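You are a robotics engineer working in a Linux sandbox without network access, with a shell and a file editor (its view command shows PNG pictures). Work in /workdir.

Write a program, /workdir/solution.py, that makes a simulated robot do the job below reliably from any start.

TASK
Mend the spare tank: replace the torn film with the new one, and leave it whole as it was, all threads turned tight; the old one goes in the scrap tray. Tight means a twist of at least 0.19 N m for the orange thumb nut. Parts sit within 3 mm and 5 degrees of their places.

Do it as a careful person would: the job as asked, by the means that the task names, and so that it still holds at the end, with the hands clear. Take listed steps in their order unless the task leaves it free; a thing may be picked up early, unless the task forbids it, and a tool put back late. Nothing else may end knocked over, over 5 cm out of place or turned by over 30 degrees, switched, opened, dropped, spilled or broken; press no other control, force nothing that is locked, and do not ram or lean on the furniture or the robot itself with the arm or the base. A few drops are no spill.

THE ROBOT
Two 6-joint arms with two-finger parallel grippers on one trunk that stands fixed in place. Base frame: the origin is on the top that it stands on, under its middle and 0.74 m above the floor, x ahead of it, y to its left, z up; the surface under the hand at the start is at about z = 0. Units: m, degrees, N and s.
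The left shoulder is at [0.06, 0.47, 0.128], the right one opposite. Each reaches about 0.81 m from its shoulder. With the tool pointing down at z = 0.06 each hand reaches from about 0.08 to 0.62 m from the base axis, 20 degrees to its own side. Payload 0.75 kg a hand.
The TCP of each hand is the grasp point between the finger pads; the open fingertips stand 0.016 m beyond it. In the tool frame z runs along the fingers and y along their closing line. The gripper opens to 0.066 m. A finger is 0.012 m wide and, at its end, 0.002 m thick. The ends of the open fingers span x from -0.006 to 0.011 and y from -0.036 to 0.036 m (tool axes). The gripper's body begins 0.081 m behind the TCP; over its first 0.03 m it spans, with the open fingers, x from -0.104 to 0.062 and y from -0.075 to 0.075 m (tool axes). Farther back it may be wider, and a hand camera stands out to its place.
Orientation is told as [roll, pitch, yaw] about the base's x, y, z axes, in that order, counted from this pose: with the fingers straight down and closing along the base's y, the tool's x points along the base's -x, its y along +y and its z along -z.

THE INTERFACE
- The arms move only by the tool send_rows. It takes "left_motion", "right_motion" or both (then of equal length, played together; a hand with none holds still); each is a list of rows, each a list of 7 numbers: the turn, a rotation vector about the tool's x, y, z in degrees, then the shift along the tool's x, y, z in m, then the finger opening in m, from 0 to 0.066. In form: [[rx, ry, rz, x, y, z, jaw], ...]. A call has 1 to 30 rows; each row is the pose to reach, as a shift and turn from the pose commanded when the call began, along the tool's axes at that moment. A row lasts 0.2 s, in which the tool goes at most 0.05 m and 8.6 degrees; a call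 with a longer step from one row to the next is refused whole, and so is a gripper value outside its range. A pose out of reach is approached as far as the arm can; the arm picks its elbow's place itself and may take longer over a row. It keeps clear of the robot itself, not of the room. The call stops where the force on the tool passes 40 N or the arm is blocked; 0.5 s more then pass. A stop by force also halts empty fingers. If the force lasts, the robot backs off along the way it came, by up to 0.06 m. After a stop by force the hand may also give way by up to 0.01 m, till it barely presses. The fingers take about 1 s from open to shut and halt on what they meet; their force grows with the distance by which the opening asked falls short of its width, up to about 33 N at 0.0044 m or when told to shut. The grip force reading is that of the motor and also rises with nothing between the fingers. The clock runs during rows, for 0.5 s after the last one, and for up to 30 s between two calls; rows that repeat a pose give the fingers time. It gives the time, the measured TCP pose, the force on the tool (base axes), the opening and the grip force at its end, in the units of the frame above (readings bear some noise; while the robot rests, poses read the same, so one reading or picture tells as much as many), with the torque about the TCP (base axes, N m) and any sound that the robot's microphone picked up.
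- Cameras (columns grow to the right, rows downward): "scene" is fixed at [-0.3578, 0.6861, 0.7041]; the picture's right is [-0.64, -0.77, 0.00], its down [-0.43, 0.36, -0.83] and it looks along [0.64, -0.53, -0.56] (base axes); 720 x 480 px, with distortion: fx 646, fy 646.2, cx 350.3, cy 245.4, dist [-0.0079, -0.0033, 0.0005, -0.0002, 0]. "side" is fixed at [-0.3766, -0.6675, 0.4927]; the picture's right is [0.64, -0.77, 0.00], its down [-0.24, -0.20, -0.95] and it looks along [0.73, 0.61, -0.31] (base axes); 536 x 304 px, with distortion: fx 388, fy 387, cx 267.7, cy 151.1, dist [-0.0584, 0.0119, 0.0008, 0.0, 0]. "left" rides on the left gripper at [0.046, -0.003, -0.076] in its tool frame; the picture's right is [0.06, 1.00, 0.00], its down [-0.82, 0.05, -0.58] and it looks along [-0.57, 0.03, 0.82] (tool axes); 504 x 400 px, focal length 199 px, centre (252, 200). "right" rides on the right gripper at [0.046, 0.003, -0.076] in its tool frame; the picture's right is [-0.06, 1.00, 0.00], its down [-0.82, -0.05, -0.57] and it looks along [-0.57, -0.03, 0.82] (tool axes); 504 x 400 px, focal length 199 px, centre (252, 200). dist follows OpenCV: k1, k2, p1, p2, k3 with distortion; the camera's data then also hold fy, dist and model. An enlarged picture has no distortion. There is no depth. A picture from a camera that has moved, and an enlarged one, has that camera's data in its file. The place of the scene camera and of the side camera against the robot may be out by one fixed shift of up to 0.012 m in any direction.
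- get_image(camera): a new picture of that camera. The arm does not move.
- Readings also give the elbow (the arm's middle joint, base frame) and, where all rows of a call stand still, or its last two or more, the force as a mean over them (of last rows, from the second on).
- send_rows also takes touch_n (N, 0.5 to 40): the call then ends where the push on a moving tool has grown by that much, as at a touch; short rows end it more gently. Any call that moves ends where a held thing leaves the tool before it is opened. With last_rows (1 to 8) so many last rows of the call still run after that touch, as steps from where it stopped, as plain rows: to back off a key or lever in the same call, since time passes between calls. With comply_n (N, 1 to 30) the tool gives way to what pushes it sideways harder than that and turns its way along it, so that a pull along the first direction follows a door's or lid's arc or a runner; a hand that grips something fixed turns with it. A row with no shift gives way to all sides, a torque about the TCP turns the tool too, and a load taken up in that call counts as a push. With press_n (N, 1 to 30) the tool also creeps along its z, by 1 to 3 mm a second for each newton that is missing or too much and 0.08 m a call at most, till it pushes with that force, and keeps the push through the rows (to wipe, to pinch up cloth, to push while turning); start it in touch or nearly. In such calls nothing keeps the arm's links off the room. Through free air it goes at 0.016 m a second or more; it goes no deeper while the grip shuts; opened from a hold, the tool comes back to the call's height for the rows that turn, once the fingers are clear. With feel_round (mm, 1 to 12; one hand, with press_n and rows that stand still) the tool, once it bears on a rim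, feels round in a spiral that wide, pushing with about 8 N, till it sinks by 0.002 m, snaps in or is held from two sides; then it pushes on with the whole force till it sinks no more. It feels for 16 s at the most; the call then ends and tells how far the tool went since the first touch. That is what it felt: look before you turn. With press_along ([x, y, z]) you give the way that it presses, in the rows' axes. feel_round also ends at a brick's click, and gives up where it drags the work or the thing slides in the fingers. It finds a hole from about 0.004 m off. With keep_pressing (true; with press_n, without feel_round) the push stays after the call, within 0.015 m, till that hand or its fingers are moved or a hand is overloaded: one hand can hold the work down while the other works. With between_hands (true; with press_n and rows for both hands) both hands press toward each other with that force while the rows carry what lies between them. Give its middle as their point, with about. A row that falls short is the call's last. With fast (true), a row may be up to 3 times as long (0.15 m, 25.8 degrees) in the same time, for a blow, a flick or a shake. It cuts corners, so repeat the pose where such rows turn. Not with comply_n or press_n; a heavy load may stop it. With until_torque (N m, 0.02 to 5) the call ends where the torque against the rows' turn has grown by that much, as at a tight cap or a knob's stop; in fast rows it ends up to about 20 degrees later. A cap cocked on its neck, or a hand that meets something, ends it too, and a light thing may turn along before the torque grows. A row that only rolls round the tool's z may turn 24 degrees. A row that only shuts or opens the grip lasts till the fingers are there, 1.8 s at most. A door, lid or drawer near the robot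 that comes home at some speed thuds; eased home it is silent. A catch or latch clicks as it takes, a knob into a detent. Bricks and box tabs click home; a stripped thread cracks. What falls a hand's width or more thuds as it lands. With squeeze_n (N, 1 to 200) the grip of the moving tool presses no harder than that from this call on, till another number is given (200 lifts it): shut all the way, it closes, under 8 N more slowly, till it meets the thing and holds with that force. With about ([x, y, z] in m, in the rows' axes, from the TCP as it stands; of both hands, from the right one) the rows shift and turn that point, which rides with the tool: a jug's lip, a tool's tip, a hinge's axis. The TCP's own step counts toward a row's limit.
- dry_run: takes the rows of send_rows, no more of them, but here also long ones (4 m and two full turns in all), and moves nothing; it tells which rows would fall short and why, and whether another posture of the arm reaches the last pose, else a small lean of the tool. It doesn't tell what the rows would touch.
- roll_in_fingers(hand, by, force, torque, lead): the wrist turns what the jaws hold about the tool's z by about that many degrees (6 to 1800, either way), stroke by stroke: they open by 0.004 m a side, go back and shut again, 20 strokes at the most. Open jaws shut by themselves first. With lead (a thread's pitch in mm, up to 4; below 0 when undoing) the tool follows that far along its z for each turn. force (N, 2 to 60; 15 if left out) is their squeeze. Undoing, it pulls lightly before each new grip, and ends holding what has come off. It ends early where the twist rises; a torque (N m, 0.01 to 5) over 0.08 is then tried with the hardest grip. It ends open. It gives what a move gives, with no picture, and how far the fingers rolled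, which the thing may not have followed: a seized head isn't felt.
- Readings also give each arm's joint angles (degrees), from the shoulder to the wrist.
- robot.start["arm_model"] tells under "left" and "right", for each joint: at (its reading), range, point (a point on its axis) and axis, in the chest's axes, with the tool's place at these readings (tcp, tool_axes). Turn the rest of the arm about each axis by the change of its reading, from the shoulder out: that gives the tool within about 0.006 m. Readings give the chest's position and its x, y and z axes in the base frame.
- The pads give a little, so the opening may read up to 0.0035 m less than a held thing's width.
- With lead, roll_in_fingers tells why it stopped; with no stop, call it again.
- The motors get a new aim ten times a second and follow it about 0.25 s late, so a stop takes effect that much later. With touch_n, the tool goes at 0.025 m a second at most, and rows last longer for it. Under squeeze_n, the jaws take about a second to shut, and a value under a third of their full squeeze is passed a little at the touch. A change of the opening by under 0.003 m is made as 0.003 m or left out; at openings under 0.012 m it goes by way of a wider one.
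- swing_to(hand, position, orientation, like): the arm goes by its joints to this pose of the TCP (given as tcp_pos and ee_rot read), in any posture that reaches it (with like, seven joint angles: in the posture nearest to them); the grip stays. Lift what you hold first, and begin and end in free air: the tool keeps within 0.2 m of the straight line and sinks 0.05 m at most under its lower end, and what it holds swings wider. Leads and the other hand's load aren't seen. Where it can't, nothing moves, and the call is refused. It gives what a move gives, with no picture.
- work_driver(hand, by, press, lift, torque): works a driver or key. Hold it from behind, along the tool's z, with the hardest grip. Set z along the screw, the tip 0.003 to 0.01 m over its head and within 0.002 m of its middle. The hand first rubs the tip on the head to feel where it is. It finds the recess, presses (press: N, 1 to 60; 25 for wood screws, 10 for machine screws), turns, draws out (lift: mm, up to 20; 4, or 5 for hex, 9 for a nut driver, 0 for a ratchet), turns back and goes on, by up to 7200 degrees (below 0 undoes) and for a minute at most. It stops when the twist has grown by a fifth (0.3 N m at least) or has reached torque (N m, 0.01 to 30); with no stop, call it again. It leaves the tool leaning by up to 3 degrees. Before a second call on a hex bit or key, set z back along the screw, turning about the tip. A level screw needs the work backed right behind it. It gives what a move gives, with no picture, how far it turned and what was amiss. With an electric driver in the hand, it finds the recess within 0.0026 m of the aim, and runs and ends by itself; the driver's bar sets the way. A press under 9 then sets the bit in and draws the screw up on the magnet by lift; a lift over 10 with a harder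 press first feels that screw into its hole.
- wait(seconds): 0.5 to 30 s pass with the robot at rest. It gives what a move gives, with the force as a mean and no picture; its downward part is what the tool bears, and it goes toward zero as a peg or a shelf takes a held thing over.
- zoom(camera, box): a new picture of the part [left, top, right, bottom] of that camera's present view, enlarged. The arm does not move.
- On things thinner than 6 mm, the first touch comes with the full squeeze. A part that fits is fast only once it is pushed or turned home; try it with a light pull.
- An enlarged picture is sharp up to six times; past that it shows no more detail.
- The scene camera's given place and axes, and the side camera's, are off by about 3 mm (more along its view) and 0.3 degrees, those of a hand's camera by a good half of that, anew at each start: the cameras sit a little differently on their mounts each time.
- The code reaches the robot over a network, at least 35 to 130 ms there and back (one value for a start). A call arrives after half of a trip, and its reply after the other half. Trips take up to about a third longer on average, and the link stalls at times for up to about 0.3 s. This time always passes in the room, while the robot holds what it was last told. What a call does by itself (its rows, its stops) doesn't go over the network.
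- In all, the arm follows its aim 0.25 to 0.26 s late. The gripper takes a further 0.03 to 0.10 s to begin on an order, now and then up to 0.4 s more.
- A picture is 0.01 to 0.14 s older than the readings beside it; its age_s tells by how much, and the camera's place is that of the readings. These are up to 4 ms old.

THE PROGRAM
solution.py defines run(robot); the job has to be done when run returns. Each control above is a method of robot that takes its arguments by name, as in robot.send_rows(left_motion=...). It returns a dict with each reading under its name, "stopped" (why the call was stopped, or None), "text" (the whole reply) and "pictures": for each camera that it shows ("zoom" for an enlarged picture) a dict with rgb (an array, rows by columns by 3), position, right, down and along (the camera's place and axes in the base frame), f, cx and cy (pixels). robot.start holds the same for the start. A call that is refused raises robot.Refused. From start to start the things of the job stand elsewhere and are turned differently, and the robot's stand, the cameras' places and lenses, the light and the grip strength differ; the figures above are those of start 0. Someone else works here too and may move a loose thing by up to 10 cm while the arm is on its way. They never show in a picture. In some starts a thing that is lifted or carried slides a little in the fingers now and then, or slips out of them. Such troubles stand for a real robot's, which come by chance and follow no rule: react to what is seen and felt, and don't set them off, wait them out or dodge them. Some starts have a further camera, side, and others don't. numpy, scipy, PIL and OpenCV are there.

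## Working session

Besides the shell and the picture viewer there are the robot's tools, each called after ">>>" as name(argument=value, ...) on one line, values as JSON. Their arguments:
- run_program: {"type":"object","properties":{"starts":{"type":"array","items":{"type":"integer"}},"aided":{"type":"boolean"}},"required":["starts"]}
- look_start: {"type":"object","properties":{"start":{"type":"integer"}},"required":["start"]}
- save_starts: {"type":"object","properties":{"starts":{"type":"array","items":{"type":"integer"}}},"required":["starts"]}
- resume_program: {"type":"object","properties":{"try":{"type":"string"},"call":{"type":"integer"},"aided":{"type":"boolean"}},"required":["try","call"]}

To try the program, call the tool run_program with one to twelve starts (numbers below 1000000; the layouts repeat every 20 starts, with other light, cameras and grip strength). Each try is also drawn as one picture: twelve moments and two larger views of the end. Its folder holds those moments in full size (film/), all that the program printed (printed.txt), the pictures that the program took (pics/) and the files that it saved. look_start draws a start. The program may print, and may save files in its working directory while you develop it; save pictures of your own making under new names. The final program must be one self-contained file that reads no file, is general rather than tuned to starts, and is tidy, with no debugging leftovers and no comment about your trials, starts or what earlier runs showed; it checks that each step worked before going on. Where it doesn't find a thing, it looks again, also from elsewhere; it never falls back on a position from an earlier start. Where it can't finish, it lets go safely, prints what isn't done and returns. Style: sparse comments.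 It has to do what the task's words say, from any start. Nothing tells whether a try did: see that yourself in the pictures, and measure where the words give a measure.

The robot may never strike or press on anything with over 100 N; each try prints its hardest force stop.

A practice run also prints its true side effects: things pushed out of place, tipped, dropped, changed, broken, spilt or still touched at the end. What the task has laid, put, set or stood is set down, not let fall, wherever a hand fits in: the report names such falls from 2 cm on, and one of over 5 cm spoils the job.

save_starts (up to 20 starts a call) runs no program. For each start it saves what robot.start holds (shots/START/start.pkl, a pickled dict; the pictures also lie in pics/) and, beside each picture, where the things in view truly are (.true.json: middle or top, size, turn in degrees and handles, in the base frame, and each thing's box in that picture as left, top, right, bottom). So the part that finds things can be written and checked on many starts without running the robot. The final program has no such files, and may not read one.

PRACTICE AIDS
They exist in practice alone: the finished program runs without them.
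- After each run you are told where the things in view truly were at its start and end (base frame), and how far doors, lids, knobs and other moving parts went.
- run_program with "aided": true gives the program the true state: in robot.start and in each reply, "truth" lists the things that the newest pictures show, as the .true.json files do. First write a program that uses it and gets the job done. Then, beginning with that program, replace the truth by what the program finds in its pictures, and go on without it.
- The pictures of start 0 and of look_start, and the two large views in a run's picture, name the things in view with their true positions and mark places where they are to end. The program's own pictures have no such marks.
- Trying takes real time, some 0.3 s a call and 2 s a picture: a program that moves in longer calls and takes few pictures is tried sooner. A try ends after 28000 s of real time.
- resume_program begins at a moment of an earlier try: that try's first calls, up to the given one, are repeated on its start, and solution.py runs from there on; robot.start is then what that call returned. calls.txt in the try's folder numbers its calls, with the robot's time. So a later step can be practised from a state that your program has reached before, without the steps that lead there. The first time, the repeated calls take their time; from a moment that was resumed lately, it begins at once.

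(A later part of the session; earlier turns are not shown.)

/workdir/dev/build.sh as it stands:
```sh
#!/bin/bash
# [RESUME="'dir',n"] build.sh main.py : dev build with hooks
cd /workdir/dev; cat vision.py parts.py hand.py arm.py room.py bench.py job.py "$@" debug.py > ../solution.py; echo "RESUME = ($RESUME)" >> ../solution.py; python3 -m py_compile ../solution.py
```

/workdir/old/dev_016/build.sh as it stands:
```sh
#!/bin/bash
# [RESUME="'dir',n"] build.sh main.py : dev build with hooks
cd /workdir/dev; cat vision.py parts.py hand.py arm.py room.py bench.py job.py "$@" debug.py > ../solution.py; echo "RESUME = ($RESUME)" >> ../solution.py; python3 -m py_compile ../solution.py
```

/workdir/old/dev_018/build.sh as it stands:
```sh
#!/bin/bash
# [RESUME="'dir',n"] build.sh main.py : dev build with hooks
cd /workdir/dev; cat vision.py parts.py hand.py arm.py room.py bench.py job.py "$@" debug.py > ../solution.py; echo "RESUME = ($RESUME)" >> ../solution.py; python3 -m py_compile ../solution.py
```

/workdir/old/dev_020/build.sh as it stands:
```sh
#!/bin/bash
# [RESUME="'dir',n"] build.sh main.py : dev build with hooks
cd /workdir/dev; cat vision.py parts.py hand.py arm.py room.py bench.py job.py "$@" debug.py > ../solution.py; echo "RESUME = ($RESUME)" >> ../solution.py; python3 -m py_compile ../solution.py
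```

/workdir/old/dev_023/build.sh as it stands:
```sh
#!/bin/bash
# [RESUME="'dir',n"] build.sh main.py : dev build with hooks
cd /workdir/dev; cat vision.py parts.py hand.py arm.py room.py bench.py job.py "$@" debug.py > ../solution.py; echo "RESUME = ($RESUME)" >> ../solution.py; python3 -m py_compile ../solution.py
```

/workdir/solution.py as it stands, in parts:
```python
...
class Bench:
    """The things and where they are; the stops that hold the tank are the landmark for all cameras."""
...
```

```bash
cd /workdir; cat dev/job.py
```

```text
# ---------------------------------------------------------------- handling

STUD_TOP, NUT_FREE, NUT_HOME = 0.048, 0.0407, 0.035
CLOSE_UP = (168, 70, 336, 233)
LEAN, CRAMPED = 37, 3.0


def holes(part):
    return np.zeros((1, 3)) if part.shape is NUT else STUDS


def toppled(part):
    return part.shape is NUT and tilt_of(part.T) > 15


def regrips(part):
    """The holds on a thing, each with the pose to set it down in; a leaning hand turns a toppled nut upward."""
    if not toppled(part):
        return [(hold, np.eye(4)) for hold in GRIPS[part.shape].holds]
    tilt, found = tilt_of(part.T), []
    headings = np.degrees(np.arctan2(part.T[1, 2], part.T[0, 2])) + np.arange(0, 360, 30 if tilt > 165 else 360)
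    for heading, lean, yaw in product(headings, (LEAN, LEAN / 2, 0), (0, 180)):
        frame = flat(*apply(part.T, KNOB), heading)
        tool = frame @ pose(rotation=turn(y=lean)) @ down(0, 0, 0.011, yaw)
        tool = raised(tool, max(0.0, part.lowest() + 0.002 - apply(tool, blades(0.04))[:, 2].min()))
        by = min(tilt, lean + LEAN) * (tilt - lean - LEAN < 108)
        rest = Part(part.name, NUT, pose(rotation=turn(y=-by)) @ inv(frame) @ part.T)
        found.append((inv(part.T) @ tool, raised(rest.T, -rest.lowest())))
    return found


class Planner(Bench):
    """Chooses arms, holds and places."""

    def __init__(self, robot):
        super().__init__(robot)
        self.missed, self.blocked, self.reserved = [], [], []

    def on_studs(self, part):
        at = apply(inv(self.plate.T) @ part.T, holes(part))
        apart = np.linalg.norm(at[:, None, :2] - STUDS[:, :2], axis=2).min(1)
        return apart.max() < 0.004 and at[:, 2].min() < STUD_TOP - 0.001

    def strain(self, arm, part, tool):
        """How awkward a pose of the hand on a thing is: 0 with ample room, infinite where it cannot be."""
        margin = min(0.04, self.room.ease(arm, [tool, hover(tool)]))
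        if margin < 0:
            return np.inf
        near = [(p.shape, inv(p.T) @ tool) for p in self.others(part) if norm((p.T - tool)[:3, 3]) < 0.3]
        body = min(shape.gap(apply(T, BODY)) for shape, T in near + [(GROUND, tool)])
        if body < 0.006:
            return np.inf
        fingers = min((shape.gap(apply(T, blades(GRIPS[part.shape].jaw))) for shape, T in near), default=1)
        misses = sum(norm((T - tool)[:3, 3]) < 0.015 and abs(T[:3, 1] @ tool[:3, 1]) > 0.93 for T in self.missed)
        return ((1 - min(margin / 0.04, body / 0.018)) ** 2 + ramp(fingers, 0.004, 0) + 2.5 * abs(tool[2, 1])
                + CRAMPED * (misses + (fingers < 0.0005)))

    def best_goal(self, arm, part, hold, goals):
        def cost(tool):
            return self.strain(arm, part, tool) - 0.5 * arm.spare(tool) + abs(arm.swing(part.T @ hold, tool)) / 4000

        return min(((cost(goal @ hold), goal) for goal in goals), key=SCORE)

    def easiest(self, part, goals, arms):
        """The easiest way to take a thing to one of the goals: its strain, the arm and the hold."""
        return min(((self.strain(arm, part, part.T @ hold) + self.best_goal(arm, part, hold, goals)[0], arm, hold)
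                    for arm, hold in product(arms, GRIPS[part.shape].holds)), key=SCORE)

    def places(self, part):
        """Free places near the tank, the nearest to the thing first; it looks round for more as long as it is asked."""
        taken = [(p.shape, p.T) for p in self.others(part)]
        taken += [(KEEP_CLEAR, self.stops.T), *self.blocked, *self.reserved]
        for _ in chain([None], self.lookouts(part.T)):
            for margin in (0.035, 0.022):
                # The gasket, which is wider, is laid on the rim.
                points = self.room.places(GASKET if part.shape is RIM else part.shape, taken, margin)
                points = points[np.linalg.norm(points - self.stops.T[:3, 3], axis=1) < 0.42]
                for point in points[np.argsort(np.linalg.norm(points - part.T[:3, 3], axis=1))][::3]:
                    yield pose(point, self.stops.T[:3, :3])

    def handy(self, part, T, arms):
        """Whether one of the arms could well fetch the thing from a pose."""
        ways = regrips(Part(part.name, part.shape, T))
        least = min(tilt_of(rest) for _, rest in ways)
        return any(self.strain(arm, part, T @ hold) < (0.2 if least else 0.01)
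                   for arm in arms for hold, rest in ways if tilt_of(rest) < least + 5)

    def place_for(self, part, arms):
        for place in self.places(part):
            if self.handy(part, place, arms):
                return place
        raise Failure(f'there is no room for the {part.name}')

    def place_in_hand(self, arm, part, hold, rest, arms):
        """A free place where the arm can set the thing down with this hold, and one of the arms can fetch it."""
        for place in self.places(part):
            goals = [place @ flat(0, 0, 0, yaw) @ rest for yaw in range(0, 360, 45 if part.shape is NUT else 180)]
            goals = [T for T in goals if self.strain(arm, part, T @ hold) < 0.2 and self.handy(part, T, arms)]
            if goals:
                return self.best_goal(arm, part, hold, goals)[1]
        raise Failure(f'there is no room for the {part.name}')


class Hands(Planner):
    """Takes, carries and places things."""

    def lower(self, arm, goal, slack=0.003):
        """Go down feeling the way; tells whether the tool came within `slack` of the goal's height."""
        touch, left = 5, arm.T[2, 3] - goal[2, 3]
        for _ in range(5):
            stopped = arm.move(goal, step=0.004, touch_n=touch)
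            self.check(arm, None)
            before, left = left, arm.T[2, 3] - goal[2, 3]
            stuck = before - left < 0.0007
            if left < (0.003 if stopped else 0.001) or stuck and (left < slack or touch > 5):
                break
            # The joints' friction can feel like a light touch.
            touch = 12 if stuck else touch
        return left < slack

    def close_in(self, arm, part, hold):
        """Bring the open fingers to just above a hold on a thing, looking again on the way."""
        self.use(arm)
        self.travel(arm, hover(part.T @ hold), GRIPS[part.shape].jaw)
        self.disturb()
        for _ in range(4):
            if part in self.loose:
                part.loosen((8, 8, 0, 0, 0, 3))
            if not (self.sight(arm, part, least=0.52) if part in self.loose else self.sight(arm, *self.tank)):
                raise Failure(f'the {part.name} is not where it was')
            near = part.T @ hold @ pose((0, 0, -0.026))
            if arm.miss(near) < 0.0015:
                break
            self.check(arm, arm.settle(near, 0.001, step=0.015))

    def approach(self, arm, part, hold):
        self.close_in(arm, part, hold)
        if not self.lower(arm, part.T @ hold):
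            self.missed.append(part.T @ hold)
            raise Failure(f'the fingers do not get round the {part.name}')
        if arm.miss(part.T @ hold) > 0.0012:
            arm.move(part.T @ hold)

    def slide(self, arm, height):
        """Move the held part along the studs to a height; the thick rim jams unless it is levelled on the way."""
        part = arm.held
        stride, touch = 0.008 if part is self.rim else 0.06, 8
        at = inv(self.plate.T) @ part.T
        line = flat(*at[:2, 3], 0, yaw_of(at)) if part.shape is NUT else flat(0, 0, 0, 180 * round(yaw_of(at) / 180))
        for _ in range(12):
            z = np.clip(height, part.T[2, 3] - stride, part.T[2, 3] + stride)
            if arm.move(self.plate.T @ raised(line, z) @ inv(arm.hold), step=0.003, touch_n=touch):
                stride, touch = min(stride, 0.015), min(touch + 3, 20)
            self.check(arm, None)
            self.disturb()
            self.sight(arm, part, *self.tank)
            if abs(part.T[2, 3] - height) < 0.003:
                return
        raise Failure(f'the {part.name} sticks on the studs')

    def detach(self, part):
        if part in self.tank:
            self.tank.remove(part)
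            self.loose.append(part)

    def take(self, arm, part, hold):
        arm.grip(0.0)
        if abs(arm.opening - GRIPS[part.shape].width) > 0.003:
            self.missed.append(arm.T)
            raise Failure(f'the fingers missed the {part.name}')
        # The shut fingers square and centre what they hold.
        error = inv(arm.T) @ part.T @ hold
        arm.held, arm.hold = part, pose(error[:3, 3] * (1, 0, 1), rotmat(rotvec(error[:3, :3]) * (1, 1, 0))) @ inv(hold)
        self.detach(part)
        if self.on_studs(part):
            self.slide(arm, STUD_TOP + 0.009)
        else:
            self.check(arm, arm.move(raised(arm.T, 0.02), step=0.004))
            self.sight(arm, part)

    def release(self, arm):
        part, arm.held = arm.held, None
        arm.grip(GRIPS[part.shape].jaw)
        self.check(arm, arm.move(raised(arm.T, 0.035), step=0.012))

    def set_down(self, arm, base, goal):
        part = arm.held
        if base is not self.table:
            self.travel(arm, raised(hover(base.T @ goal @ inv(arm.hold)), 0.02) @ flat(0.05, 0))
            base.loosen((8, 8, 0, 0, 0, 3))
            if not self.sight(arm, base, least=0.42):
                self.find(base)
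            goal = flat(*base.T[:2, 3], 0, yaw_of(base.T)) @ goal
        self.travel(arm, hover(goal @ inv(arm.hold)))
        self.sight(arm, part)
        tool = goal @ inv(arm.hold)
        # The readings of a leaning hand are less sure.
        doubt = 0.015 * norm(tool[:2, 2])
        self.check(arm, arm.settle(raised(tool, 0.012 + doubt), 0.002, step=0.015))
        if not self.lower(arm, raised(tool, -0.003 - doubt), 0.008 + 2 * doubt):
            raise Failure(f'something is in the way of the {part.name}')
        self.release(arm)
        part.set(goal, LYING)
        if tilt_of(tool @ pose(rotation=DOWN)) > 15 or toppled(part):
            self.find(part)
        elif not self.sight(arm, part):
            raise Failure(f'the {part.name} is not where it was set down')

    def drag(self, nut):
        """Draw a nut out of a tight spot with the shut fingertips on its top."""
        points = apply(nut.T, NUT.edges[:, :3])
        upper = points[points[:, 2] > nut.lowest() + 0.003]
        peak = (*apply(nut.T, KNOB)[:2], points[:, 2].max())
        tops = [down(*peak, yaw) @ pose(rotation=turn(y=lean)) @ pose((0, 0, -0.016))
                for lean, yaw in product((0, 25, -25, 45), range(0, 360, 30))]
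        strain, arm, top = min(((self.strain(arm, nut, top) + norm(top[:2, 2]), arm, top)
                                for arm, top in product(self.arms, tops)), key=SCORE)
        if np.isinf(strain):
            raise Failure('a nut is out of reach')

        def cost(shift):
            gaps = [min(0.012, *(p.shape.gap(apply(inv(p.T), upper + shift * share)) for p in self.others(nut)))
                    for share in (0.2, 0.5, 1.0)]
            return 0.005 * self.strain(arm, nut, pose(shift) @ top) - sum(gaps)

        shift = pose(min((turn(z=angle) @ (0.035, 0, 0) for angle in range(0, 360, 20)), key=cost))
        hold = inv(nut.T) @ top
        L('DRAG', arm.side, strain, P6(top), P6(shift))
        self.close_in(arm, nut, hold)
        arm.grip(0.0)
        arm.move(raised(nut.T @ hold, 0.008))
        self.lower(arm, raised(nut.T @ hold, -0.007))
        pressed = raised(arm.T, -0.005)
        arm.follow([pressed] + arm.between(pressed, shift @ pressed, 0.004), free=False)
        self.rise(arm)
        self.find(nut)

    def relay(self, part, arms):
        """Move a thing that lies badly to a place from which one of the arms can go on with it."""
        ways = [(self.strain(arm, part, part.T @ hold), arm, hold, rest)
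                for arm in self.arms for hold, rest in regrips(part)]
        strain, arm, hold, rest = min(ways, key=lambda way: way[0] + tilt_of(way[3]) / 75)
        if part.shape is NUT and strain >= CRAMPED:
            return self.drag(part)
        if np.isinf(strain):
            raise Failure(f'the {part.name} is out of reach')
        goal = self.place_in_hand(arm, part, hold, rest, arms)
        L('RELAY', arm.side, strain, P6(part.T), P6(part.T @ hold), 'to', P6(goal), P6(goal @ hold), tilt_of(rest))
        self.approach(arm, part, hold)
        self.take(arm, part, hold)
        self.set_down(arm, self.table, goal)

    def carry(self, part, base, goal, put, arms):
        def goals():
            return [base.T @ goal @ flat(0, 0, 0, yaw) for yaw in SYMMETRY.get(part.shape, [0])]

        for _ in range(6):
            strain, arm, hold = (np.inf, None, None) if toppled(part) else self.easiest(part, goals(), arms)
            if strain < (CRAMPED if part.shape is NUT and not self.on_studs(part) else np.inf):
                break
            self.relay(part, arms)
        else:
            raise Failure(f'the {part.name} cannot be brought to lie well')
        L('CARRY', part.name, arm.side, strain, P6(part.T @ hold))
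        if part.shape is NUT and self.on_studs(part):
            hold = self.unscrew(arm, part)
        else:
            self.approach(arm, part, hold)
        self.take(arm, part, hold)
        put(arm, base, inv(base.T) @ self.best_goal(arm, part, inv(arm.hold), goals())[1])

    def bring(self, part, base, goal, put, arms=None):
        """Take a thing to a pose on a base, or with no pose to a free place, and fetch it again if it gets away."""
        arms = arms or self.arms
        for _ in range(12):
            place = self.place_for(part, arms[:1]) if goal is None else goal
            try:
                return self.carry(part, base, place, put, arms)
            except Failure as trouble:
                print(f'Trying again: {trouble}.')
                L('TROUBLE', trouble)
            if goal is None and any(arm.held and arm.opening > EMPTY for arm in self.arms):
                self.blocked.append((part.shape, place))
            for arm in self.arms:
                self.let_go(arm)
            self.recover(part)
        raise Failure(f'the {part.name} keeps getting away')

    def let_go(self, arm):
        """Empty the hand: what it still holds goes to a free place, or else straight down until it rests."""
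        part = arm.held
        if part and arm.opening > EMPTY and not self.on_studs(part):
            rest = pose(rotation=part.T[:3, :3]) if toppled(part) else np.eye(4)
            rest = raised(rest, -Part(part.name, part.shape, rest).lowest())
            with suppress(Failure):
                self.set_down(arm, self.table, self.place_in_hand(arm, part, inv(arm.hold), rest, [arm]))
        still_held, arm.held = arm.held and arm.opening > EMPTY, None
        if still_held:
            self.lower(arm, raised(arm.T, -part.lowest() - 0.003))
        if arm.jaw < 0.02:
            arm.grip(max(0.028, arm.opening + 0.012))
        self.rise(arm)

    def recover(self, part):
        if part in self.tank:
            arm = self.nearest(part.T)
            self.ready.clear()
            self.use(arm)
            if self.sight(arm, part):
                return
            self.detach(part)
        self.find(part)

    def slip_on(self, arm, plate, goal):
        """Bring the held part's holes over their studs and let it down to the goal, a pose on the plate."""
        part = arm.held
        within, box = (0.0004, CLOSE_UP) if part.shape is NUT else (0.0007, None)

        def tool(z):
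            return plate.T @ raised(goal, z - goal[2, 3]) @ inv(arm.hold)

        def offsets():
            self.sight(arm, part, *self.tank, box=box)
            L('OFFSET', (apply(part.T, holes(part)) - apply(self.plate.T @ goal, holes(part))).ravel().round(4) * 1000)
            return apply(part.T, holes(part)) - apply(plate.T @ goal, holes(part))

        def is_on():
            self.lower(arm, tool(NUT_FREE - 0.001))
            return offsets()[:, 2].max() + goal[2, 3] < STUD_TOP - 0.004

        for radius in (0.0008, 0.0012, 0.0018, 0.0025):
            self.travel(arm, tool(STUD_TOP + 0.02) @ flat(-0.03, 0))
            self.check(arm, arm.settle(tool(STUD_TOP + 0.012) @ flat(-0.025, 0), 0.002))
            self.disturb()
            if not self.sight(arm, part, *self.tank):
                self.ready.clear()
                raise Failure(f'the {part.name} and the studs are not seen together')
            self.sight(arm, part, *self.tank, box=box)
            for _ in range(5):
                self.check(arm, arm.settle(tool(STUD_TOP + 0.005), 0.0004, step=0.012))
                if np.abs(offsets()[:, :2]).max() < within:
                    break
            if is_on():
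                break
            angles = np.linspace(0, 4 * np.pi, 24)
            radii = radius * np.sin(angles / 4) ** 2
            pressed = tool(STUD_TOP - 0.004)
            arm.follow([flat(r * np.cos(a), r * np.sin(a)) @ pressed for r, a in zip(radii, angles)], free=False)
            if is_on():
                break
        else:
            raise Failure(f'the {part.name} does not go over the studs')
        if part.shape is not NUT:
            self.slide(arm, goal[2, 3] + 0.001)
            self.lower(arm, tool(goal[2, 3] - 0.001))
        self.release(arm)
        part.set(plate.T @ goal, (0.7, 0.7, 2, 1, 1, 0.4))
        seen = self.sight(arm, part, *self.tank)
        heights = apply(part.T, holes(part))[:, 2] - goal[2, 3]
        L('SEATED', seen, heights * 1000)
        if not seen or np.abs(heights).max() > 0.003:
            raise Failure(f'the {part.name} is not seated')
        self.loose.remove(part)
        self.tank.append(part)
        part.set(flat(*part.T[:2, 3], goal[2, 3], yaw_of(part.T)), SEATED)

    def strokes(self, arm, nut):
        """The lowest yaw and the width of the widest clear turn of the hand on a nut."""
        yaws = arm.heading(nut.T) + np.arange(-160, 161, 5)
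        gaps = self.room.clearance([down(*nut.T[:2, 3], 0.054, yaw) for yaw in yaws])
        for least in (0.012, 0.008, 0.005, 0.002):
            clear = np.flatnonzero(gaps > least)
            run = max(np.split(clear, np.flatnonzero(np.diff(clear) > 1) + 1), key=len)
            width = min(240, 5 * (len(run) - 1))
            if width >= 80:
                return yaws[run].mean() - width / 2, width
        raise Failure('there is no room to turn a nut')

    def gauge(self, arm, nut):
        """The height of a nut on its stud."""
        nut.loosen((0.3, 0.3, 2, 0, 0, 0))
        if not self.sight(arm, nut, box=CLOSE_UP):
            raise Failure('the nut is not on its stud')
        L('NUT height', nut.T[2, 3])
        return nut.T[2, 3]

    def unscrew(self, arm, nut):
        """Turn a nut until its thread is free; gives the hold in which the open fingers then stand round it."""
        low, width = self.strokes(arm, nut)
        nut.T = flat(*nut.T[:3, 3])
        hold = down(0, 0, 0.019, low)
        self.approach(arm, nut, hold)
        height = 0.0
        for _ in range(5):
            turns = 1000 * (NUT_FREE - nut.T[2, 3]) + 1.0
            for _ in range(int(np.ceil(turns * 360 / (width - 12)))):
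                self.check(arm, arm.spin(nut.T @ hold, [(width, 0.0), (-width, 0.034)]))
                nut.T[2, 3] = min(NUT_FREE, nut.T[2, 3] + (width - 12) / 360e3)
            before, height = height, self.gauge(arm, nut)
            if height > NUT_FREE - (0.002 if height - before < 0.0004 else 0.0005):
                return hold
        raise Failure('a nut does not come loose')

    def tighten(self, arm, start):
        """Turn a snug nut on in small steps; tells whether it bore a twist well above what counts as tight."""
        self.check(arm, arm.spin(start, [(-2, 0.0)]))
        twists = []
        for _ in range(17):
            self.check(arm, arm.send([(flat(0, 0, 0, 4), 0.0)] * 2))
            twists.append(arm.torque)
            if len(twists) > 1 and np.mean(twists[-2:]) > 0.34:
                break
        L('TWISTS', twists)
        arm.grip(0.034)
        return np.convolve(twists, (0.5, 0.5)).max() > 0.3

    def screw_on(self, arm, plate, goal):
        nut = arm.held
        self.slip_on(arm, plate, goal)
        low, width = self.strokes(arm, nut)
        nut.T = flat(*nut.T[:3, 3])
        hold = down(0, 0, 0.019, low + width)

        def go_back():
            by = -arm.swing(nut.T @ hold, arm.T)
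            self.check(arm, arm.spin(nut.T @ flat(0, 0, 0, -by) @ hold, [(by, 0.034)]))
            return by

        self.approach(arm, nut, hold)
        for stroke in range(int(14 * 360 / width)):
            pace = 9 if nut.T[2, 3] < NUT_HOME + 0.0004 + width / 360e3 else 23.5
            snug = arm.spin(nut.T @ hold, [(-width, 0.0)], pace, until_torque=0.13)
            nut.T[2, 3] = max(NUT_HOME, nut.T[2, 3] - max(0, go_back() - 12) / 360e3)
            if snug or stroke % 4 == 3:
                self.gauge(arm, nut)
            if snug and nut.T[2, 3] < NUT_HOME + 0.0015:
                if self.tighten(arm, nut.T @ hold):
                    return self.rise(arm)
                go_back()
        raise Failure('a nut does not get tight')


# ---------------------------------------------------------------- the job


class Job(Hands):
    def steps(self):
        return [('finding the parts', self.prepare),
                ('taking the nuts off', self.nuts_off),
                ('taking the rim off', lambda: self.bring(self.rim, self.table, None, self.set_down)),
                ('taking the gasket off', lambda: self.bring(self.gasket, self.rim, flat(0, 0, 0.02), self.set_down)),
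                ('scrapping the torn film', lambda: self.bring(self.old, self.tray, flat(0, 0, 0.004), self.set_down)),
                ('laying the new film', lambda: self.stack(self.new, 0.008)),
                ('putting the gasket back', lambda: self.stack(self.gasket, 0.012)),
                ('putting the rim back', lambda: self.stack(self.rim, 0.015)),
                ('tightening the nuts', self.nuts_on),
                ('clearing the hands', self.clear)]

    def prepare(self):
        self.survey()
        self.find(self.tray)
        self.find(self.new)

    def nuts_off(self):
        self.reserved.append((GASKET, self.place_for(self.rim, self.arms[:1])))
        for nut in sorted(self.nuts, key=lambda nut: self.nearest(nut.T).sign):
            self.bring(nut, self.table, None, self.set_down, [self.nearest(nut.T)])
        self.reserved.clear()

    def stack(self, layer, height):
        self.bring(layer, self.plate, flat(0, 0, height), self.slip_on)

    def nuts_on(self):
        for nut, (x, y, _) in sorted(zip(self.nuts, STUDS), key=lambda pair: -pair[1][1]):
            self.bring(nut, self.plate, flat(x, y, NUT_FREE), self.screw_on, [self.nearest(self.plate.T @ flat(x, y))])

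    def clear(self):
        for arm in self.arms:
            self.park(arm)


def run(robot):
    job = Job(robot)
    steps = job.steps()
    for done, (name, step) in enumerate(steps):
        L('STEP', name)
        try:
            step()
        except Exception as trouble:
            L('GAVE UP', traceback.format_exc())
            for action, arm in product((job.let_go, job.park), job.arms):
                with suppress(Failure, robot.Refused):
                    action(arm)
            print(f'Stopped: {trouble}. Not done: {", ".join(name for name, _ in steps[done:])}.')
            return
    print('The tank is mended and the torn film lies in the scrap tray.')
```

```bash
cd /workdir; cat > dev/exp12.py <<'EOF'


_bench_init = Bench.__init__
def _no_side(self, robot):
    _bench_init(self, robot)
    self.cameras = self.cameras[:1]
Bench.__init__ = _no_side
EOF
dev/build.sh exp12.py; tail -3 solution.py
```

```text
        pickle.dump((_LOG, _enc(spy.start)), open('log.pkl', 'wb')); pickle.dump(_FITS, open('fits.pkl', 'wb'))
DRAW_ALL = False
RESUME = ()
```

>>> run_program(starts=[208,209,5324,7326,300,301,302,303,316,317,318,319], aided=true)

```text
start 208: the program ran to its end; ended at 1484 s after 783 calls; force stops 0; side effects: none; picture: runs/029_start208/film.png
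truly, at the start (base frame, m): new film middle [0.264, -0.312, 0.015], turned -25.0 degrees; red gasket middle [0.14, 0.11, 0.021], turned -90.0 degrees; black tank rim middle [0.14, 0.11, 0.025], turned -90.0 degrees; orange thumb nut middle [0.091, 0.186, 0.042], turned -90.0 degrees; orange thumb nut middle [0.091, 0.035, 0.042], turned -90.0 degrees; orange thumb nut middle [0.188, 0.186, 0.042], turned -90.0 degrees; orange thumb nut middle [0.188, 0.035, 0.042], turned -90.0 degrees; torn film middle [0.14, 0.11, 0.018], turned -90.0 degrees; scrap top [0.265, 0.48, 0.004], turned -90.0 degrees; scrap tray middle [0.265, 0.48, 0.015], turned -90.0 degrees; leaflet middle [0.383, 0.105, 0.133], turned -90.0 degrees; wooden rest middle [0.183, -0.256, 0.004], turned -93.0 degrees; steel bottom plate middle [0.14, 0.11, 0.024], turned -90.0 degrees
truly, at the end (base frame, m): new film middle [0.141, 0.111, 0.018], turned -90.0 degrees; red gasket middle [0.139, 0.111, 0.021], turned -90.0 degrees; black tank rim middle [0.14, 0.111, 0.025], turned -90.0 degrees; orange thumb nut middle [0.091, 0.186, 0.042], turned -156.0 degrees; orange thumb nut middle [0.091, 0.035, 0.042], turned 145.0 degrees; orange thumb nut middle [0.188, 0.186, 0.042], turned -168.0 degrees; orange thumb nut middle [0.188, 0.035, 0.042], turned -164.0 degrees; torn film middle [0.266, 0.477, 0.014], turned -90.0 degrees; scrap top [0.265, 0.48, 0.004], turned -90.0 degrees; wooden rest middle [0.183, -0.256, 0.004], turned -93.0 degrees; scrap tray middle [0.265, 0.48, 0.015], turned -90.0 degrees; steel bottom plate middle [0.14, 0.111, 0.024], turned -90.0 degrees; leaflet middle [0.383, 0.105, 0.133], turned -90.0 degrees
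The tank is mended and the torn film lies in the scrap tray.

start 209: the program ran to its end; ended at 1478 s after 813 calls; force stops 0; side effects: none; picture: runs/029_start209/film.png
truly, at the start (base frame, m): new film middle [0.103, -0.219, 0.01], turned -11.0 degrees; red gasket middle [0.14, 0.06, 0.021], turned -90.0 degrees; black tank rim middle [0.14, 0.06, 0.025], turned -90.0 degrees; orange thumb nut middle [0.091, 0.136, 0.042], turned -90.0 degrees; orange thumb nut middle [0.091, -0.015, 0.042], turned -90.0 degrees; orange thumb nut middle [0.188, 0.136, 0.042], turned -90.0 degrees; orange thumb nut middle [0.188, -0.015, 0.042], turned -90.0 degrees; torn film middle [0.14, 0.06, 0.018], turned -90.0 degrees; scrap top [0.265, 0.43, 0.004], turned -90.0 degrees; leaflet middle [0.354, 0.039, 0.133], turned -89.0 degrees; steel bottom plate middle [0.14, 0.06, 0.024], turned -90.0 degrees; scrap tray middle [0.265, 0.43, 0.015], turned -90.0 degrees; wooden rest middle [0.25, -0.28, 0.004], turned -90.0 degrees
truly, at the end (base frame, m): new film middle [0.141, 0.061, 0.018], turned -90.0 degrees; red gasket middle [0.141, 0.06, 0.021], turned -90.0 degrees; black tank rim middle [0.139, 0.061, 0.025], turned -90.0 degrees; orange thumb nut middle [0.092, 0.136, 0.042], turned 6.0 degrees; orange thumb nut middle [0.091, -0.015, 0.042], turned 107.0 degrees; orange thumb nut middle [0.189, 0.135, 0.042], turned -98.0 degrees; orange thumb nut middle [0.188, -0.016, 0.042], turned -88.0 degrees; torn film middle [0.267, 0.43, 0.014], turned -90.0 degrees; scrap top [0.265, 0.43, 0.004], turned -90.0 degrees; wooden rest middle [0.25, -0.28, 0.004], turned -90.0 degrees; scrap tray middle [0.265, 0.43, 0.015], turned -90.0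 degrees; steel bottom plate middle [0.14, 0.06, 0.024], turned -90.0 degrees; leaflet middle [0.354, 0.039, 0.133], turned -89.0 degrees
The tank is mended and the torn film lies in the scrap tray.

start 5324: the program ran to its end; ended at 1660 s after 896 calls; force stops 1, the hardest at 41 N; side effects: none; picture: runs/029_start5324/film.png
truly, at the start (base frame, m): new film middle [0.258, -0.429, 0.017], turned 95.0 degrees; red gasket middle [0.14, 0.01, 0.021], turned -90.0 degrees; black tank rim middle [0.14, 0.01, 0.025], turned -90.0 degrees; orange thumb nut middle [0.091, 0.086, 0.042], turned -90.0 degrees; orange thumb nut middle [0.092, -0.065, 0.042], turned -90.0 degrees; orange thumb nut middle [0.188, 0.086, 0.042], turned -90.0 degrees; orange thumb nut middle [0.189, -0.065, 0.042], turned -90.0 degrees; torn film middle [0.14, 0.01, 0.018], turned -90.0 degrees; scrap top [0.265, 0.38, 0.004], turned -90.0 degrees; leaflet middle [0.379, -0.009, 0.133], turned -94.0 degrees; steel bottom plate middle [0.14, 0.01, 0.024], turned -90.0 degrees; wooden rest middle [0.25, -0.33, 0.004], turned -90.0 degrees; scrap tray middle [0.265, 0.38, 0.015], turned -90.0 degrees
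truly, at the end (base frame, m): new film middle [0.141, 0.01, 0.018], turned 90.0 degrees; red gasket middle [0.14, 0.01, 0.021], turned -91.0 degrees; black tank rim middle [0.14, 0.009, 0.025], turned -91.0 degrees; orange thumb nut middle [0.092, 0.086, 0.042], turned 51.0 degrees; orange thumb nut middle [0.091, -0.065, 0.042], turned -30.0 degrees; orange thumb nut middle [0.189, 0.085, 0.042], turned -84.0 degrees; orange thumb nut middle [0.188, -0.066, 0.042], turned -159.0 degrees; torn film middle [0.264, 0.377, 0.014], turned -91.0 degrees; scrap top [0.265, 0.38, 0.004], turned -90.0 degrees; wooden rest middle [0.25, -0.33, 0.004], turned -90.0 degrees; scrap tray middle [0.265, 0.38, 0.015], turned -90.0 degrees; leaflet middle [0.379, -0.009, 0.133], turned -94.0 degrees; steel bottom plate middle [0.14, 0.01, 0.024], turned -90.0 degrees
Trying again: the right arm was stopped: out of reach.
Trying again: the gasket sticks on the studs.
The tank is mended and the torn film lies in the scrap tray.

start 7326: the program ran to its end; ended at 1592 s after 854 calls; force stops 0; side effects: none; picture: runs/029_start7326/film.png
truly, at the start (base frame, m): new film middle [0.049, -0.204, 0.01], turned 10.0 degrees; red gasket middle [0.14, 0.06, 0.021], turned -90.0 degrees; black tank rim middle [0.14, 0.06, 0.025], turned -90.0 degrees; orange thumb nut middle [0.091, 0.136, 0.042], turned -90.0 degrees; orange thumb nut middle [0.092, -0.015, 0.042], turned -90.0 degrees; orange thumb nut middle [0.188, 0.136, 0.042], turned -90.0 degrees; orange thumb nut middle [0.189, -0.015, 0.042], turned -90.0 degrees; torn film middle [0.14, 0.06, 0.018], turned -90.0 degrees; scrap top [0.265, 0.43, 0.004], turned -90.0 degrees; leaflet middle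 [0.393, 0.063, 0.133], turned -93.0 degrees; steel bottom plate middle [0.14, 0.06, 0.024], turned -90.0 degrees; wooden rest middle [0.25, -0.28, 0.004], turned -90.0 degrees; scrap tray middle [0.265, 0.43, 0.015], turned -90.0 degrees
truly, at the end (base frame, m): new film middle [0.141, 0.06, 0.018], turned -91.0 degrees; red gasket middle [0.14, 0.06, 0.021], turned -91.0 degrees; black tank rim middle [0.139, 0.06, 0.025], turned -91.0 degrees; orange thumb nut middle [0.092, 0.136, 0.042], turned -75.0 degrees; orange thumb nut middle [0.091, -0.015, 0.042], turned 104.0 degrees; orange thumb nut middle [0.189, 0.135, 0.042], turned -104.0 degrees; orange thumb nut middle [0.188, -0.016, 0.042], turned -175.0 degrees; torn film middle [0.259, 0.433, 0.014], turned -92.0 degrees; scrap top [0.263, 0.436, 0.004], turned -91.0 degrees; wooden rest middle [0.25, -0.28, 0.004], turned -90.0 degrees; scrap tray middle [0.263, 0.436, 0.015], turned -91.0 degrees; leaflet middle [0.393, 0.063, 0.133], turned -93.0 degrees; steel bottom plate middle [0.14, 0.06, 0.024], turned -90.0 degrees
Trying again: the rim slipped out of the fingers.
Trying again: the nut is not where it was.
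The tank is mended and the torn film lies in the scrap tray.

start 300: the program ran to its end; ended at 1331 s after 692 calls; force stops 0; side effects: none; picture: runs/029_start300/film.png
truly, at the start (base frame, m): new film middle [0.47, -0.322, 0.01], turned 95.0 degrees; red gasket middle [0.24, 0.06, 0.021], turned -90.0 degrees; black tank rim middle [0.24, 0.06, 0.025], turned -90.0 degrees; orange thumb nut middle [0.191, 0.136, 0.042], turned -90.0 degrees; orange thumb nut middle [0.192, -0.015, 0.042], turned -90.0 degrees; orange thumb nut middle [0.288, 0.136, 0.042], turned -90.0 degrees; orange thumb nut middle [0.289, -0.015, 0.042], turned -90.0 degrees; torn film middle [0.24, 0.06, 0.018], turned -90.0 degrees; scrap top [0.365, 0.43, 0.004], turned -90.0 degrees; leaflet middle [0.449, 0.053, 0.133], turned -87.0 degrees; steel bottom plate middle [0.24, 0.06, 0.024], turned -90.0 degrees; wooden rest middle [0.35, -0.28, 0.004], turned -90.0 degrees; scrap tray middle [0.365, 0.43, 0.015], turned -90.0 degrees
truly, at the end (base frame, m): new film middle [0.241, 0.06, 0.018], turned -90.0 degrees; red gasket middle [0.239, 0.06, 0.021], turned -90.0 degrees; black tank rim middle [0.24, 0.061, 0.025], turned -91.0 degrees; orange thumb nut middle [0.192, 0.136, 0.042], turned -86.0 degrees; orange thumb nut middle [0.191, -0.015, 0.042], turned -106.0 degrees; orange thumb nut middle [0.289, 0.135, 0.042], turned -111.0 degrees; orange thumb nut middle [0.288, -0.016, 0.042], turned -126.0 degrees; torn film middle [0.365, 0.432, 0.014], turned -89.0 degrees; scrap top [0.365, 0.43, 0.004], turned -90.0 degrees; wooden rest middle [0.35, -0.28, 0.004], turned -90.0 degrees; scrap tray middle [0.365, 0.43, 0.015], turned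 -90.0 degrees; steel bottom plate middle [0.24, 0.06, 0.024], turned -90.0 degrees; leaflet middle [0.449, 0.053, 0.133], turned -87.0 degrees
Trying again: the new film is not where it was.
The tank is mended and the torn film lies in the scrap tray.

start 301: the program ran to its end; ended at 1306 s after 703 calls; force stops 0; side effects: none; picture: runs/029_start301/film.png
truly, at the start (base frame, m): new film middle [0.369, -0.35, 0.016], turned -167.0 degrees; red gasket middle [0.24, 0.01, 0.021], turned -90.0 degrees; black tank rim middle [0.24, 0.01, 0.025], turned -90.0 degrees; orange thumb nut middle [0.191, 0.086, 0.042], turned -90.0 degrees; orange thumb nut middle [0.192, -0.065, 0.042], turned -90.0 degrees; orange thumb nut middle [0.288, 0.086, 0.042], turned -90.0 degrees; orange thumb nut middle [0.289, -0.065, 0.042], turned -90.0 degrees; torn film middle [0.24, 0.01, 0.018], turned -90.0 degrees; scrap top [0.365, 0.38, 0.004], turned -90.0 degrees; wooden rest middle [0.35, -0.33, 0.004], turned -90.0 degrees; leaflet middle [0.496, -0.011, 0.133], turned -94.0 degrees; steel bottom plate middle [0.24, 0.01, 0.024], turned -90.0 degrees; scrap tray middle [0.365, 0.38, 0.015], turned -90.0 degrees
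truly, at the end (base frame, m): new film middle [0.24, 0.009, 0.018], turned -90.0 degrees; red gasket middle [0.239, 0.01, 0.021], turned -90.0 degrees; black tank rim middle [0.24, 0.01, 0.025], turned -90.0 degrees; orange thumb nut middle [0.192, 0.086, 0.042], turned -157.0 degrees; orange thumb nut middle [0.191, -0.065, 0.042], turned -108.0 degrees; orange thumb nut middle [0.289, 0.085, 0.042], turned -97.0 degrees; orange thumb nut middle [0.288, -0.066, 0.042], turned -106.0 degrees; torn film middle [0.366, 0.378, 0.014], turned -90.0 degrees; scrap top [0.365, 0.38, 0.004], turned -90.0 degrees; wooden rest middle [0.35, -0.33, 0.004], turned -90.0 degrees; scrap tray middle [0.365, 0.38, 0.015], turned -90.0 degrees; steel bottom plate middle [0.24, 0.01, 0.024], turned -90.0 degrees
The tank is mended and the torn film lies in the scrap tray.

start 302: the program ran to its end; ended at 660 s after 281 calls; force stops 0; side effects: none; picture: runs/029_start302/film.png
truly, at the start (base frame, m): new film middle [0.195, -0.148, 0.014], turned 61.0 degrees; red gasket middle [0.19, 0.11, 0.021], turned -90.0 degrees; black tank rim middle [0.19, 0.11, 0.025], turned -90.0 degrees; orange thumb nut middle [0.141, 0.186, 0.042], turned -90.0 degrees; orange thumb nut middle [0.141, 0.035, 0.042], turned -90.0 degrees; orange thumb nut middle [0.238, 0.186, 0.042], turned -90.0 degrees; orange thumb nut middle [0.238, 0.035, 0.042], turned -90.0 degrees; torn film middle [0.19, 0.11, 0.018], turned -90.0 degrees; scrap top [0.315, 0.48, 0.004], turned -90.0 degrees; leaflet middle [0.424, 0.082, 0.133], turned -87.0 degrees; steel bottom plate middle [0.19, 0.11, 0.024], turned -90.0 degrees; scrap tray middle [0.315, 0.48, 0.015], turned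 -90.0 degrees; wooden rest middle [0.3, -0.23, 0.004], turned -90.0 degrees
truly, at the end (base frame, m): new film middle [0.195, -0.148, 0.014], turned 61.0 degrees; red gasket middle [0.19, 0.11, 0.021], turned -90.0 degrees; black tank rim middle [0.19, 0.11, 0.025], turned -90.0 degrees; orange thumb nut middle [0.141, 0.185, 0.042], turned -90.0 degrees; orange thumb nut middle [0.216, 0.295, 0.008], turned -93.0 degrees; orange thumb nut middle [-0.169, -0.002, 0.008], turned -152.0 degrees; orange thumb nut middle [-0.136, 0.072, 0.008], turned 166.0 degrees; torn film middle [0.19, 0.11, 0.018], turned -90.0 degrees; scrap top [0.315, 0.48, 0.004], turned -90.0 degrees; wooden rest middle [0.3, -0.23, 0.004], turned -90.0 degrees; scrap tray middle [0.315, 0.48, 0.015], turned -90.0 degrees; steel bottom plate middle [0.19, 0.11, 0.024], turned -90.0 degrees; leaflet middle [0.424, 0.082, 0.133], turned -87.0 degrees
Trying again: the left arm was stopped: out of reach.
Stopped: the nut was not found. Not done: taking the nuts off, taking the rim off, taking the gasket off, scrapping the torn film, laying the new film, putting the gasket back, putting the rim back, tightening the nuts, clearing the hands.

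start 303: the program ran to its end; ended at 1487 s after 862 calls; force stops 0; side effects: none; picture: runs/029_start303/film.png
truly, at the start (base frame, m): new film middle [0.084, -0.252, 0.015], turned 10.0 degrees; red gasket middle [0.14, 0.01, 0.021], turned -90.0 degrees; black tank rim middle [0.14, 0.01, 0.025], turned -90.0 degrees; orange thumb nut middle [0.091, 0.086, 0.042], turned -90.0 degrees; orange thumb nut middle [0.091, -0.065, 0.042], turned -90.0 degrees; orange thumb nut middle [0.188, 0.086, 0.042], turned -90.0 degrees; orange thumb nut middle [0.188, -0.065, 0.042], turned -90.0 degrees; torn film middle [0.14, 0.01, 0.018], turned -90.0 degrees; scrap top [0.265, 0.38, 0.004], turned -90.0 degrees; leaflet middle [0.387, 0.001, 0.133], turned -93.0 degrees; steel bottom plate middle [0.14, 0.01, 0.024], turned -90.0 degrees; wooden rest middle [0.185, -0.3, 0.004], turned -86.0 degrees; scrap tray middle [0.265, 0.38, 0.015], turned -90.0 degrees
truly, at the end (base frame, m): new film middle [0.14, 0.01, 0.018], turned -91.0 degrees; red gasket middle [0.141, 0.01, 0.021], turned -90.0 degrees; black tank rim middle [0.141, 0.01, 0.025], turned -90.0 degrees; orange thumb nut middle [0.092, 0.086, 0.042], turned -138.0 degrees; orange thumb nut middle [0.091, -0.065, 0.042], turned -119.0 degrees; orange thumb nut middle [0.189, 0.085, 0.042], turned -79.0 degrees; orange thumb nut middle [0.188, -0.066, 0.042], turned -10.0 degrees; torn film middle [0.262, 0.377, 0.014], turned -91.0 degrees; scrap top [0.265, 0.38, 0.004], turned -90.0 degrees; wooden rest middle [0.185, -0.3, 0.004], turned -86.0 degrees; scrap tray middle [0.265, 0.38, 0.015], turned -90.0 degrees; steel bottom plate middle [0.14, 0.01, 0.024],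 turned -90.0 degrees; leaflet middle [0.387, 0.001, 0.133], turned -93.0 degrees
The tank is mended and the torn film lies in the scrap tray.

start 316: the program ran to its end; ended at 1419 s after 808 calls; force stops 0; side effects: none; picture: runs/029_start316/film.png
truly, at the start (base frame, m): new film middle [0.207, -0.18, 0.014], turned -118.0 degrees; red gasket middle [0.19, 0.06, 0.021], turned -90.0 degrees; black tank rim middle [0.19, 0.06, 0.025], turned -90.0 degrees; orange thumb nut middle [0.141, 0.136, 0.042], turned -90.0 degrees; orange thumb nut middle [0.142, -0.015, 0.042], turned -90.0 degrees; orange thumb nut middle [0.238, 0.136, 0.042], turned -90.0 degrees; orange thumb nut middle [0.239, -0.015, 0.042], turned -90.0 degrees; torn film middle [0.19, 0.06, 0.018], turned -90.0 degrees; scrap top [0.315, 0.43, 0.004], turned -90.0 degrees; leaflet middle [0.453, 0.06, 0.133], turned -90.0 degrees; steel bottom plate middle [0.19, 0.06, 0.024], turned -90.0 degrees; wooden rest middle [0.3, -0.28, 0.004], turned -90.0 degrees; scrap tray middle [0.315, 0.43, 0.015], turned -90.0 degrees
truly, at the end (base frame, m): new film middle [0.19, 0.06, 0.018], turned -90.0 degrees; red gasket middle [0.189, 0.061, 0.021], turned -90.0 degrees; black tank rim middle [0.19, 0.061, 0.025], turned -90.0 degrees; orange thumb nut middle [0.142, 0.136, 0.042], turned -165.0 degrees; orange thumb nut middle [0.141, -0.015, 0.042], turned -116.0 degrees; orange thumb nut middle [0.239, 0.135, 0.042], turned -116.0 degrees; orange thumb nut middle [0.238, -0.016, 0.042], turned -144.0 degrees; torn film middle [0.314, 0.426, 0.014], turned -90.0 degrees; scrap top [0.315, 0.43, 0.004], turned -90.0 degrees; wooden rest middle [0.3,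 -0.28, 0.004], turned -90.0 degrees; scrap tray middle [0.315, 0.43, 0.015], turned -90.0 degrees; steel bottom plate middle [0.19, 0.06, 0.024], turned -90.0 degrees; leaflet middle [0.453, 0.06, 0.133], turned -90.0 degrees
The tank is mended and the torn film lies in the scrap tray.

start 317: the program ran to its end; ended at 1383 s after 778 calls; force stops 0; side effects: none; picture: runs/029_start317/film.png
truly, at the start (base frame, m): new film middle [0.187, -0.276, 0.01], turned -42.0 degrees; red gasket middle [0.29, 0.06, 0.021], turned -90.0 degrees; black tank rim middle [0.29, 0.06, 0.025], turned -90.0 degrees; orange thumb nut middle [0.241, 0.136, 0.042], turned -90.0 degrees; orange thumb nut middle [0.242, -0.015, 0.042], turned -90.0 degrees; orange thumb nut middle [0.338, 0.136, 0.042], turned -90.0 degrees; orange thumb nut middle [0.339, -0.015, 0.042], turned -90.0 degrees; torn film middle [0.29, 0.06, 0.018], turned -90.0 degrees; scrap top [0.415, 0.43, 0.004], turned -90.0 degrees; scrap tray middle [0.415, 0.43, 0.015], turned -90.0 degrees; leaflet middle [0.529, 0.056, 0.133], turned -86.0 degrees; wooden rest middle [0.4, -0.28, 0.004], turned -90.0 degrees; steel bottom plate middle [0.29, 0.06, 0.024], turned -90.0 degrees
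truly, at the end (base frame, m): new film middle [0.291, 0.06, 0.018], turned -90.0 degrees; red gasket middle [0.291, 0.06, 0.021], turned -90.0 degrees; black tank rim middle [0.29, 0.061, 0.025], turned -90.0 degrees; orange thumb nut middle [0.242, 0.136, 0.042], turned -76.0 degrees; orange thumb nut middle [0.241, -0.015, 0.042], turned -94.0 degrees; orange thumb nut middle [0.339, 0.135, 0.042], turned -110.0 degrees; orange thumb nut middle [0.338, -0.016, 0.042], turned -91.0 degrees; torn film middle [0.418, 0.43, 0.014], turned -90.0 degrees; scrap top [0.415, 0.43, 0.004], turned -90.0 degrees; wooden rest middle [0.4, -0.28, 0.004], turned -90.0 degrees; scrap tray middle [0.415, 0.43, 0.015], turned -90.0 degrees; steel bottom plate middle [0.29, 0.06, 0.024], turned -90.0 degrees
The tank is mended and the torn film lies in the scrap tray.

start 318: the program ran to its end; ended at 1392 s after 756 calls; force stops 0; side effects: none; picture: runs/029_start318/film.png
truly, at the start (base frame, m): new film middle [0.118, -0.207, 0.01], turned -148.0 degrees; red gasket middle [0.19, 0.06, 0.021], turned -90.0 degrees; black tank rim middle [0.19, 0.06, 0.025], turned -90.0 degrees; orange thumb nut middle [0.141, 0.136, 0.042], turned -90.0 degrees; orange thumb nut middle [0.141, -0.015, 0.042], turned -90.0 degrees; orange thumb nut middle [0.238, 0.136, 0.042], turned -90.0 degrees; orange thumb nut middle [0.238, -0.015, 0.042], turned -90.0 degrees; torn film middle [0.19, 0.06, 0.018], turned -90.0 degrees; scrap top [0.315, 0.43, 0.004], turned -90.0 degrees; leaflet middle [0.424, 0.028, 0.133], turned -88.0 degrees; steel bottom plate middle [0.19, 0.06, 0.024], turned -90.0 degrees; wooden rest middle [0.3, -0.28, 0.004], turned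 -90.0 degrees; scrap tray middle [0.315, 0.43, 0.015], turned -90.0 degrees
truly, at the end (base frame, m): new film middle [0.19, 0.06, 0.018], turned 90.0 degrees; red gasket middle [0.19, 0.06, 0.021], turned -90.0 degrees; black tank rim middle [0.191, 0.059, 0.025], turned -90.0 degrees; orange thumb nut middle [0.142, 0.136, 0.042], turned -46.0 degrees; orange thumb nut middle [0.141, -0.015, 0.042], turned 113.0 degrees; orange thumb nut middle [0.239, 0.135, 0.042], turned -160.0 degrees; orange thumb nut middle [0.238, -0.016, 0.042], turned -120.0 degrees; torn film middle [0.308, 0.428, 0.014], turned -90.0 degrees; scrap top [0.315, 0.43, 0.004], turned -90.0 degrees; wooden rest middle [0.3, -0.28, 0.004], turned -90.0 degrees; scrap tray middle [0.315, 0.43, 0.015], turned -90.0 degrees; steel bottom plate middle [0.19, 0.06, 0.024], turned -90.0 degrees; leaflet middle [0.424, 0.028, 0.133], turned -88.0 degrees
Trying again: the new film is not where it was.
The tank is mended and the torn film lies in the scrap tray.

start 319: the program ran to its end; ended at 1370 s after 762 calls; force stops 0; side effects: none; picture: runs/029_start319/film.png
truly, at the start (base frame, m): new film middle [0.252, -0.32, 0.01], turned -46.0 degrees; red gasket middle [0.34, 0.01, 0.021], turned -90.0 degrees; black tank rim middle [0.34, 0.01, 0.025], turned -90.0 degrees; orange thumb nut middle [0.291, 0.086, 0.042], turned -90.0 degrees; orange thumb nut middle [0.291, -0.065, 0.042], turned -90.0 degrees; orange thumb nut middle [0.388, 0.086, 0.042], turned -90.0 degrees; orange thumb nut middle [0.388, -0.065, 0.042], turned -90.0 degrees; torn film middle [0.34, 0.01, 0.018], turned -90.0 degrees; scrap top [0.465, 0.38, 0.004], turned -90.0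 degrees; steel bottom plate middle [0.34, 0.01, 0.024], turned -90.0 degrees; wooden rest middle [0.45, -0.33, 0.004], turned -90.0 degrees; leaflet middle [0.602, 0.01, 0.133], turned -92.0 degrees; scrap tray middle [0.465, 0.38, 0.015], turned -90.0 degrees
truly, at the end (base frame, m): new film middle [0.34, 0.01, 0.018], turned -90.0 degrees; red gasket middle [0.339, 0.01, 0.021], turned -91.0 degrees; black tank rim middle [0.34, 0.011, 0.025], turned -90.0 degrees; orange thumb nut middle [0.292, 0.086, 0.042], turned -88.0 degrees; orange thumb nut middle [0.291, -0.065, 0.042], turned -46.0 degrees; orange thumb nut middle [0.389, 0.085, 0.042], turned -32.0 degrees; orange thumb nut middle [0.388, -0.066, 0.042], turned -112.0 degrees; torn film middle [0.466, 0.376, 0.014], turned -90.0 degrees; scrap top [0.465, 0.38, 0.004], turned -90.0 degrees; wooden rest middle [0.45, -0.33, 0.004], turned -90.0 degrees; scrap tray middle [0.465, 0.38, 0.015], turned -90.0 degrees; steel bottom plate middle [0.34, 0.01, 0.024], turned -90.0 degrees
The tank is mended and the torn film lies in the scrap tray.
```

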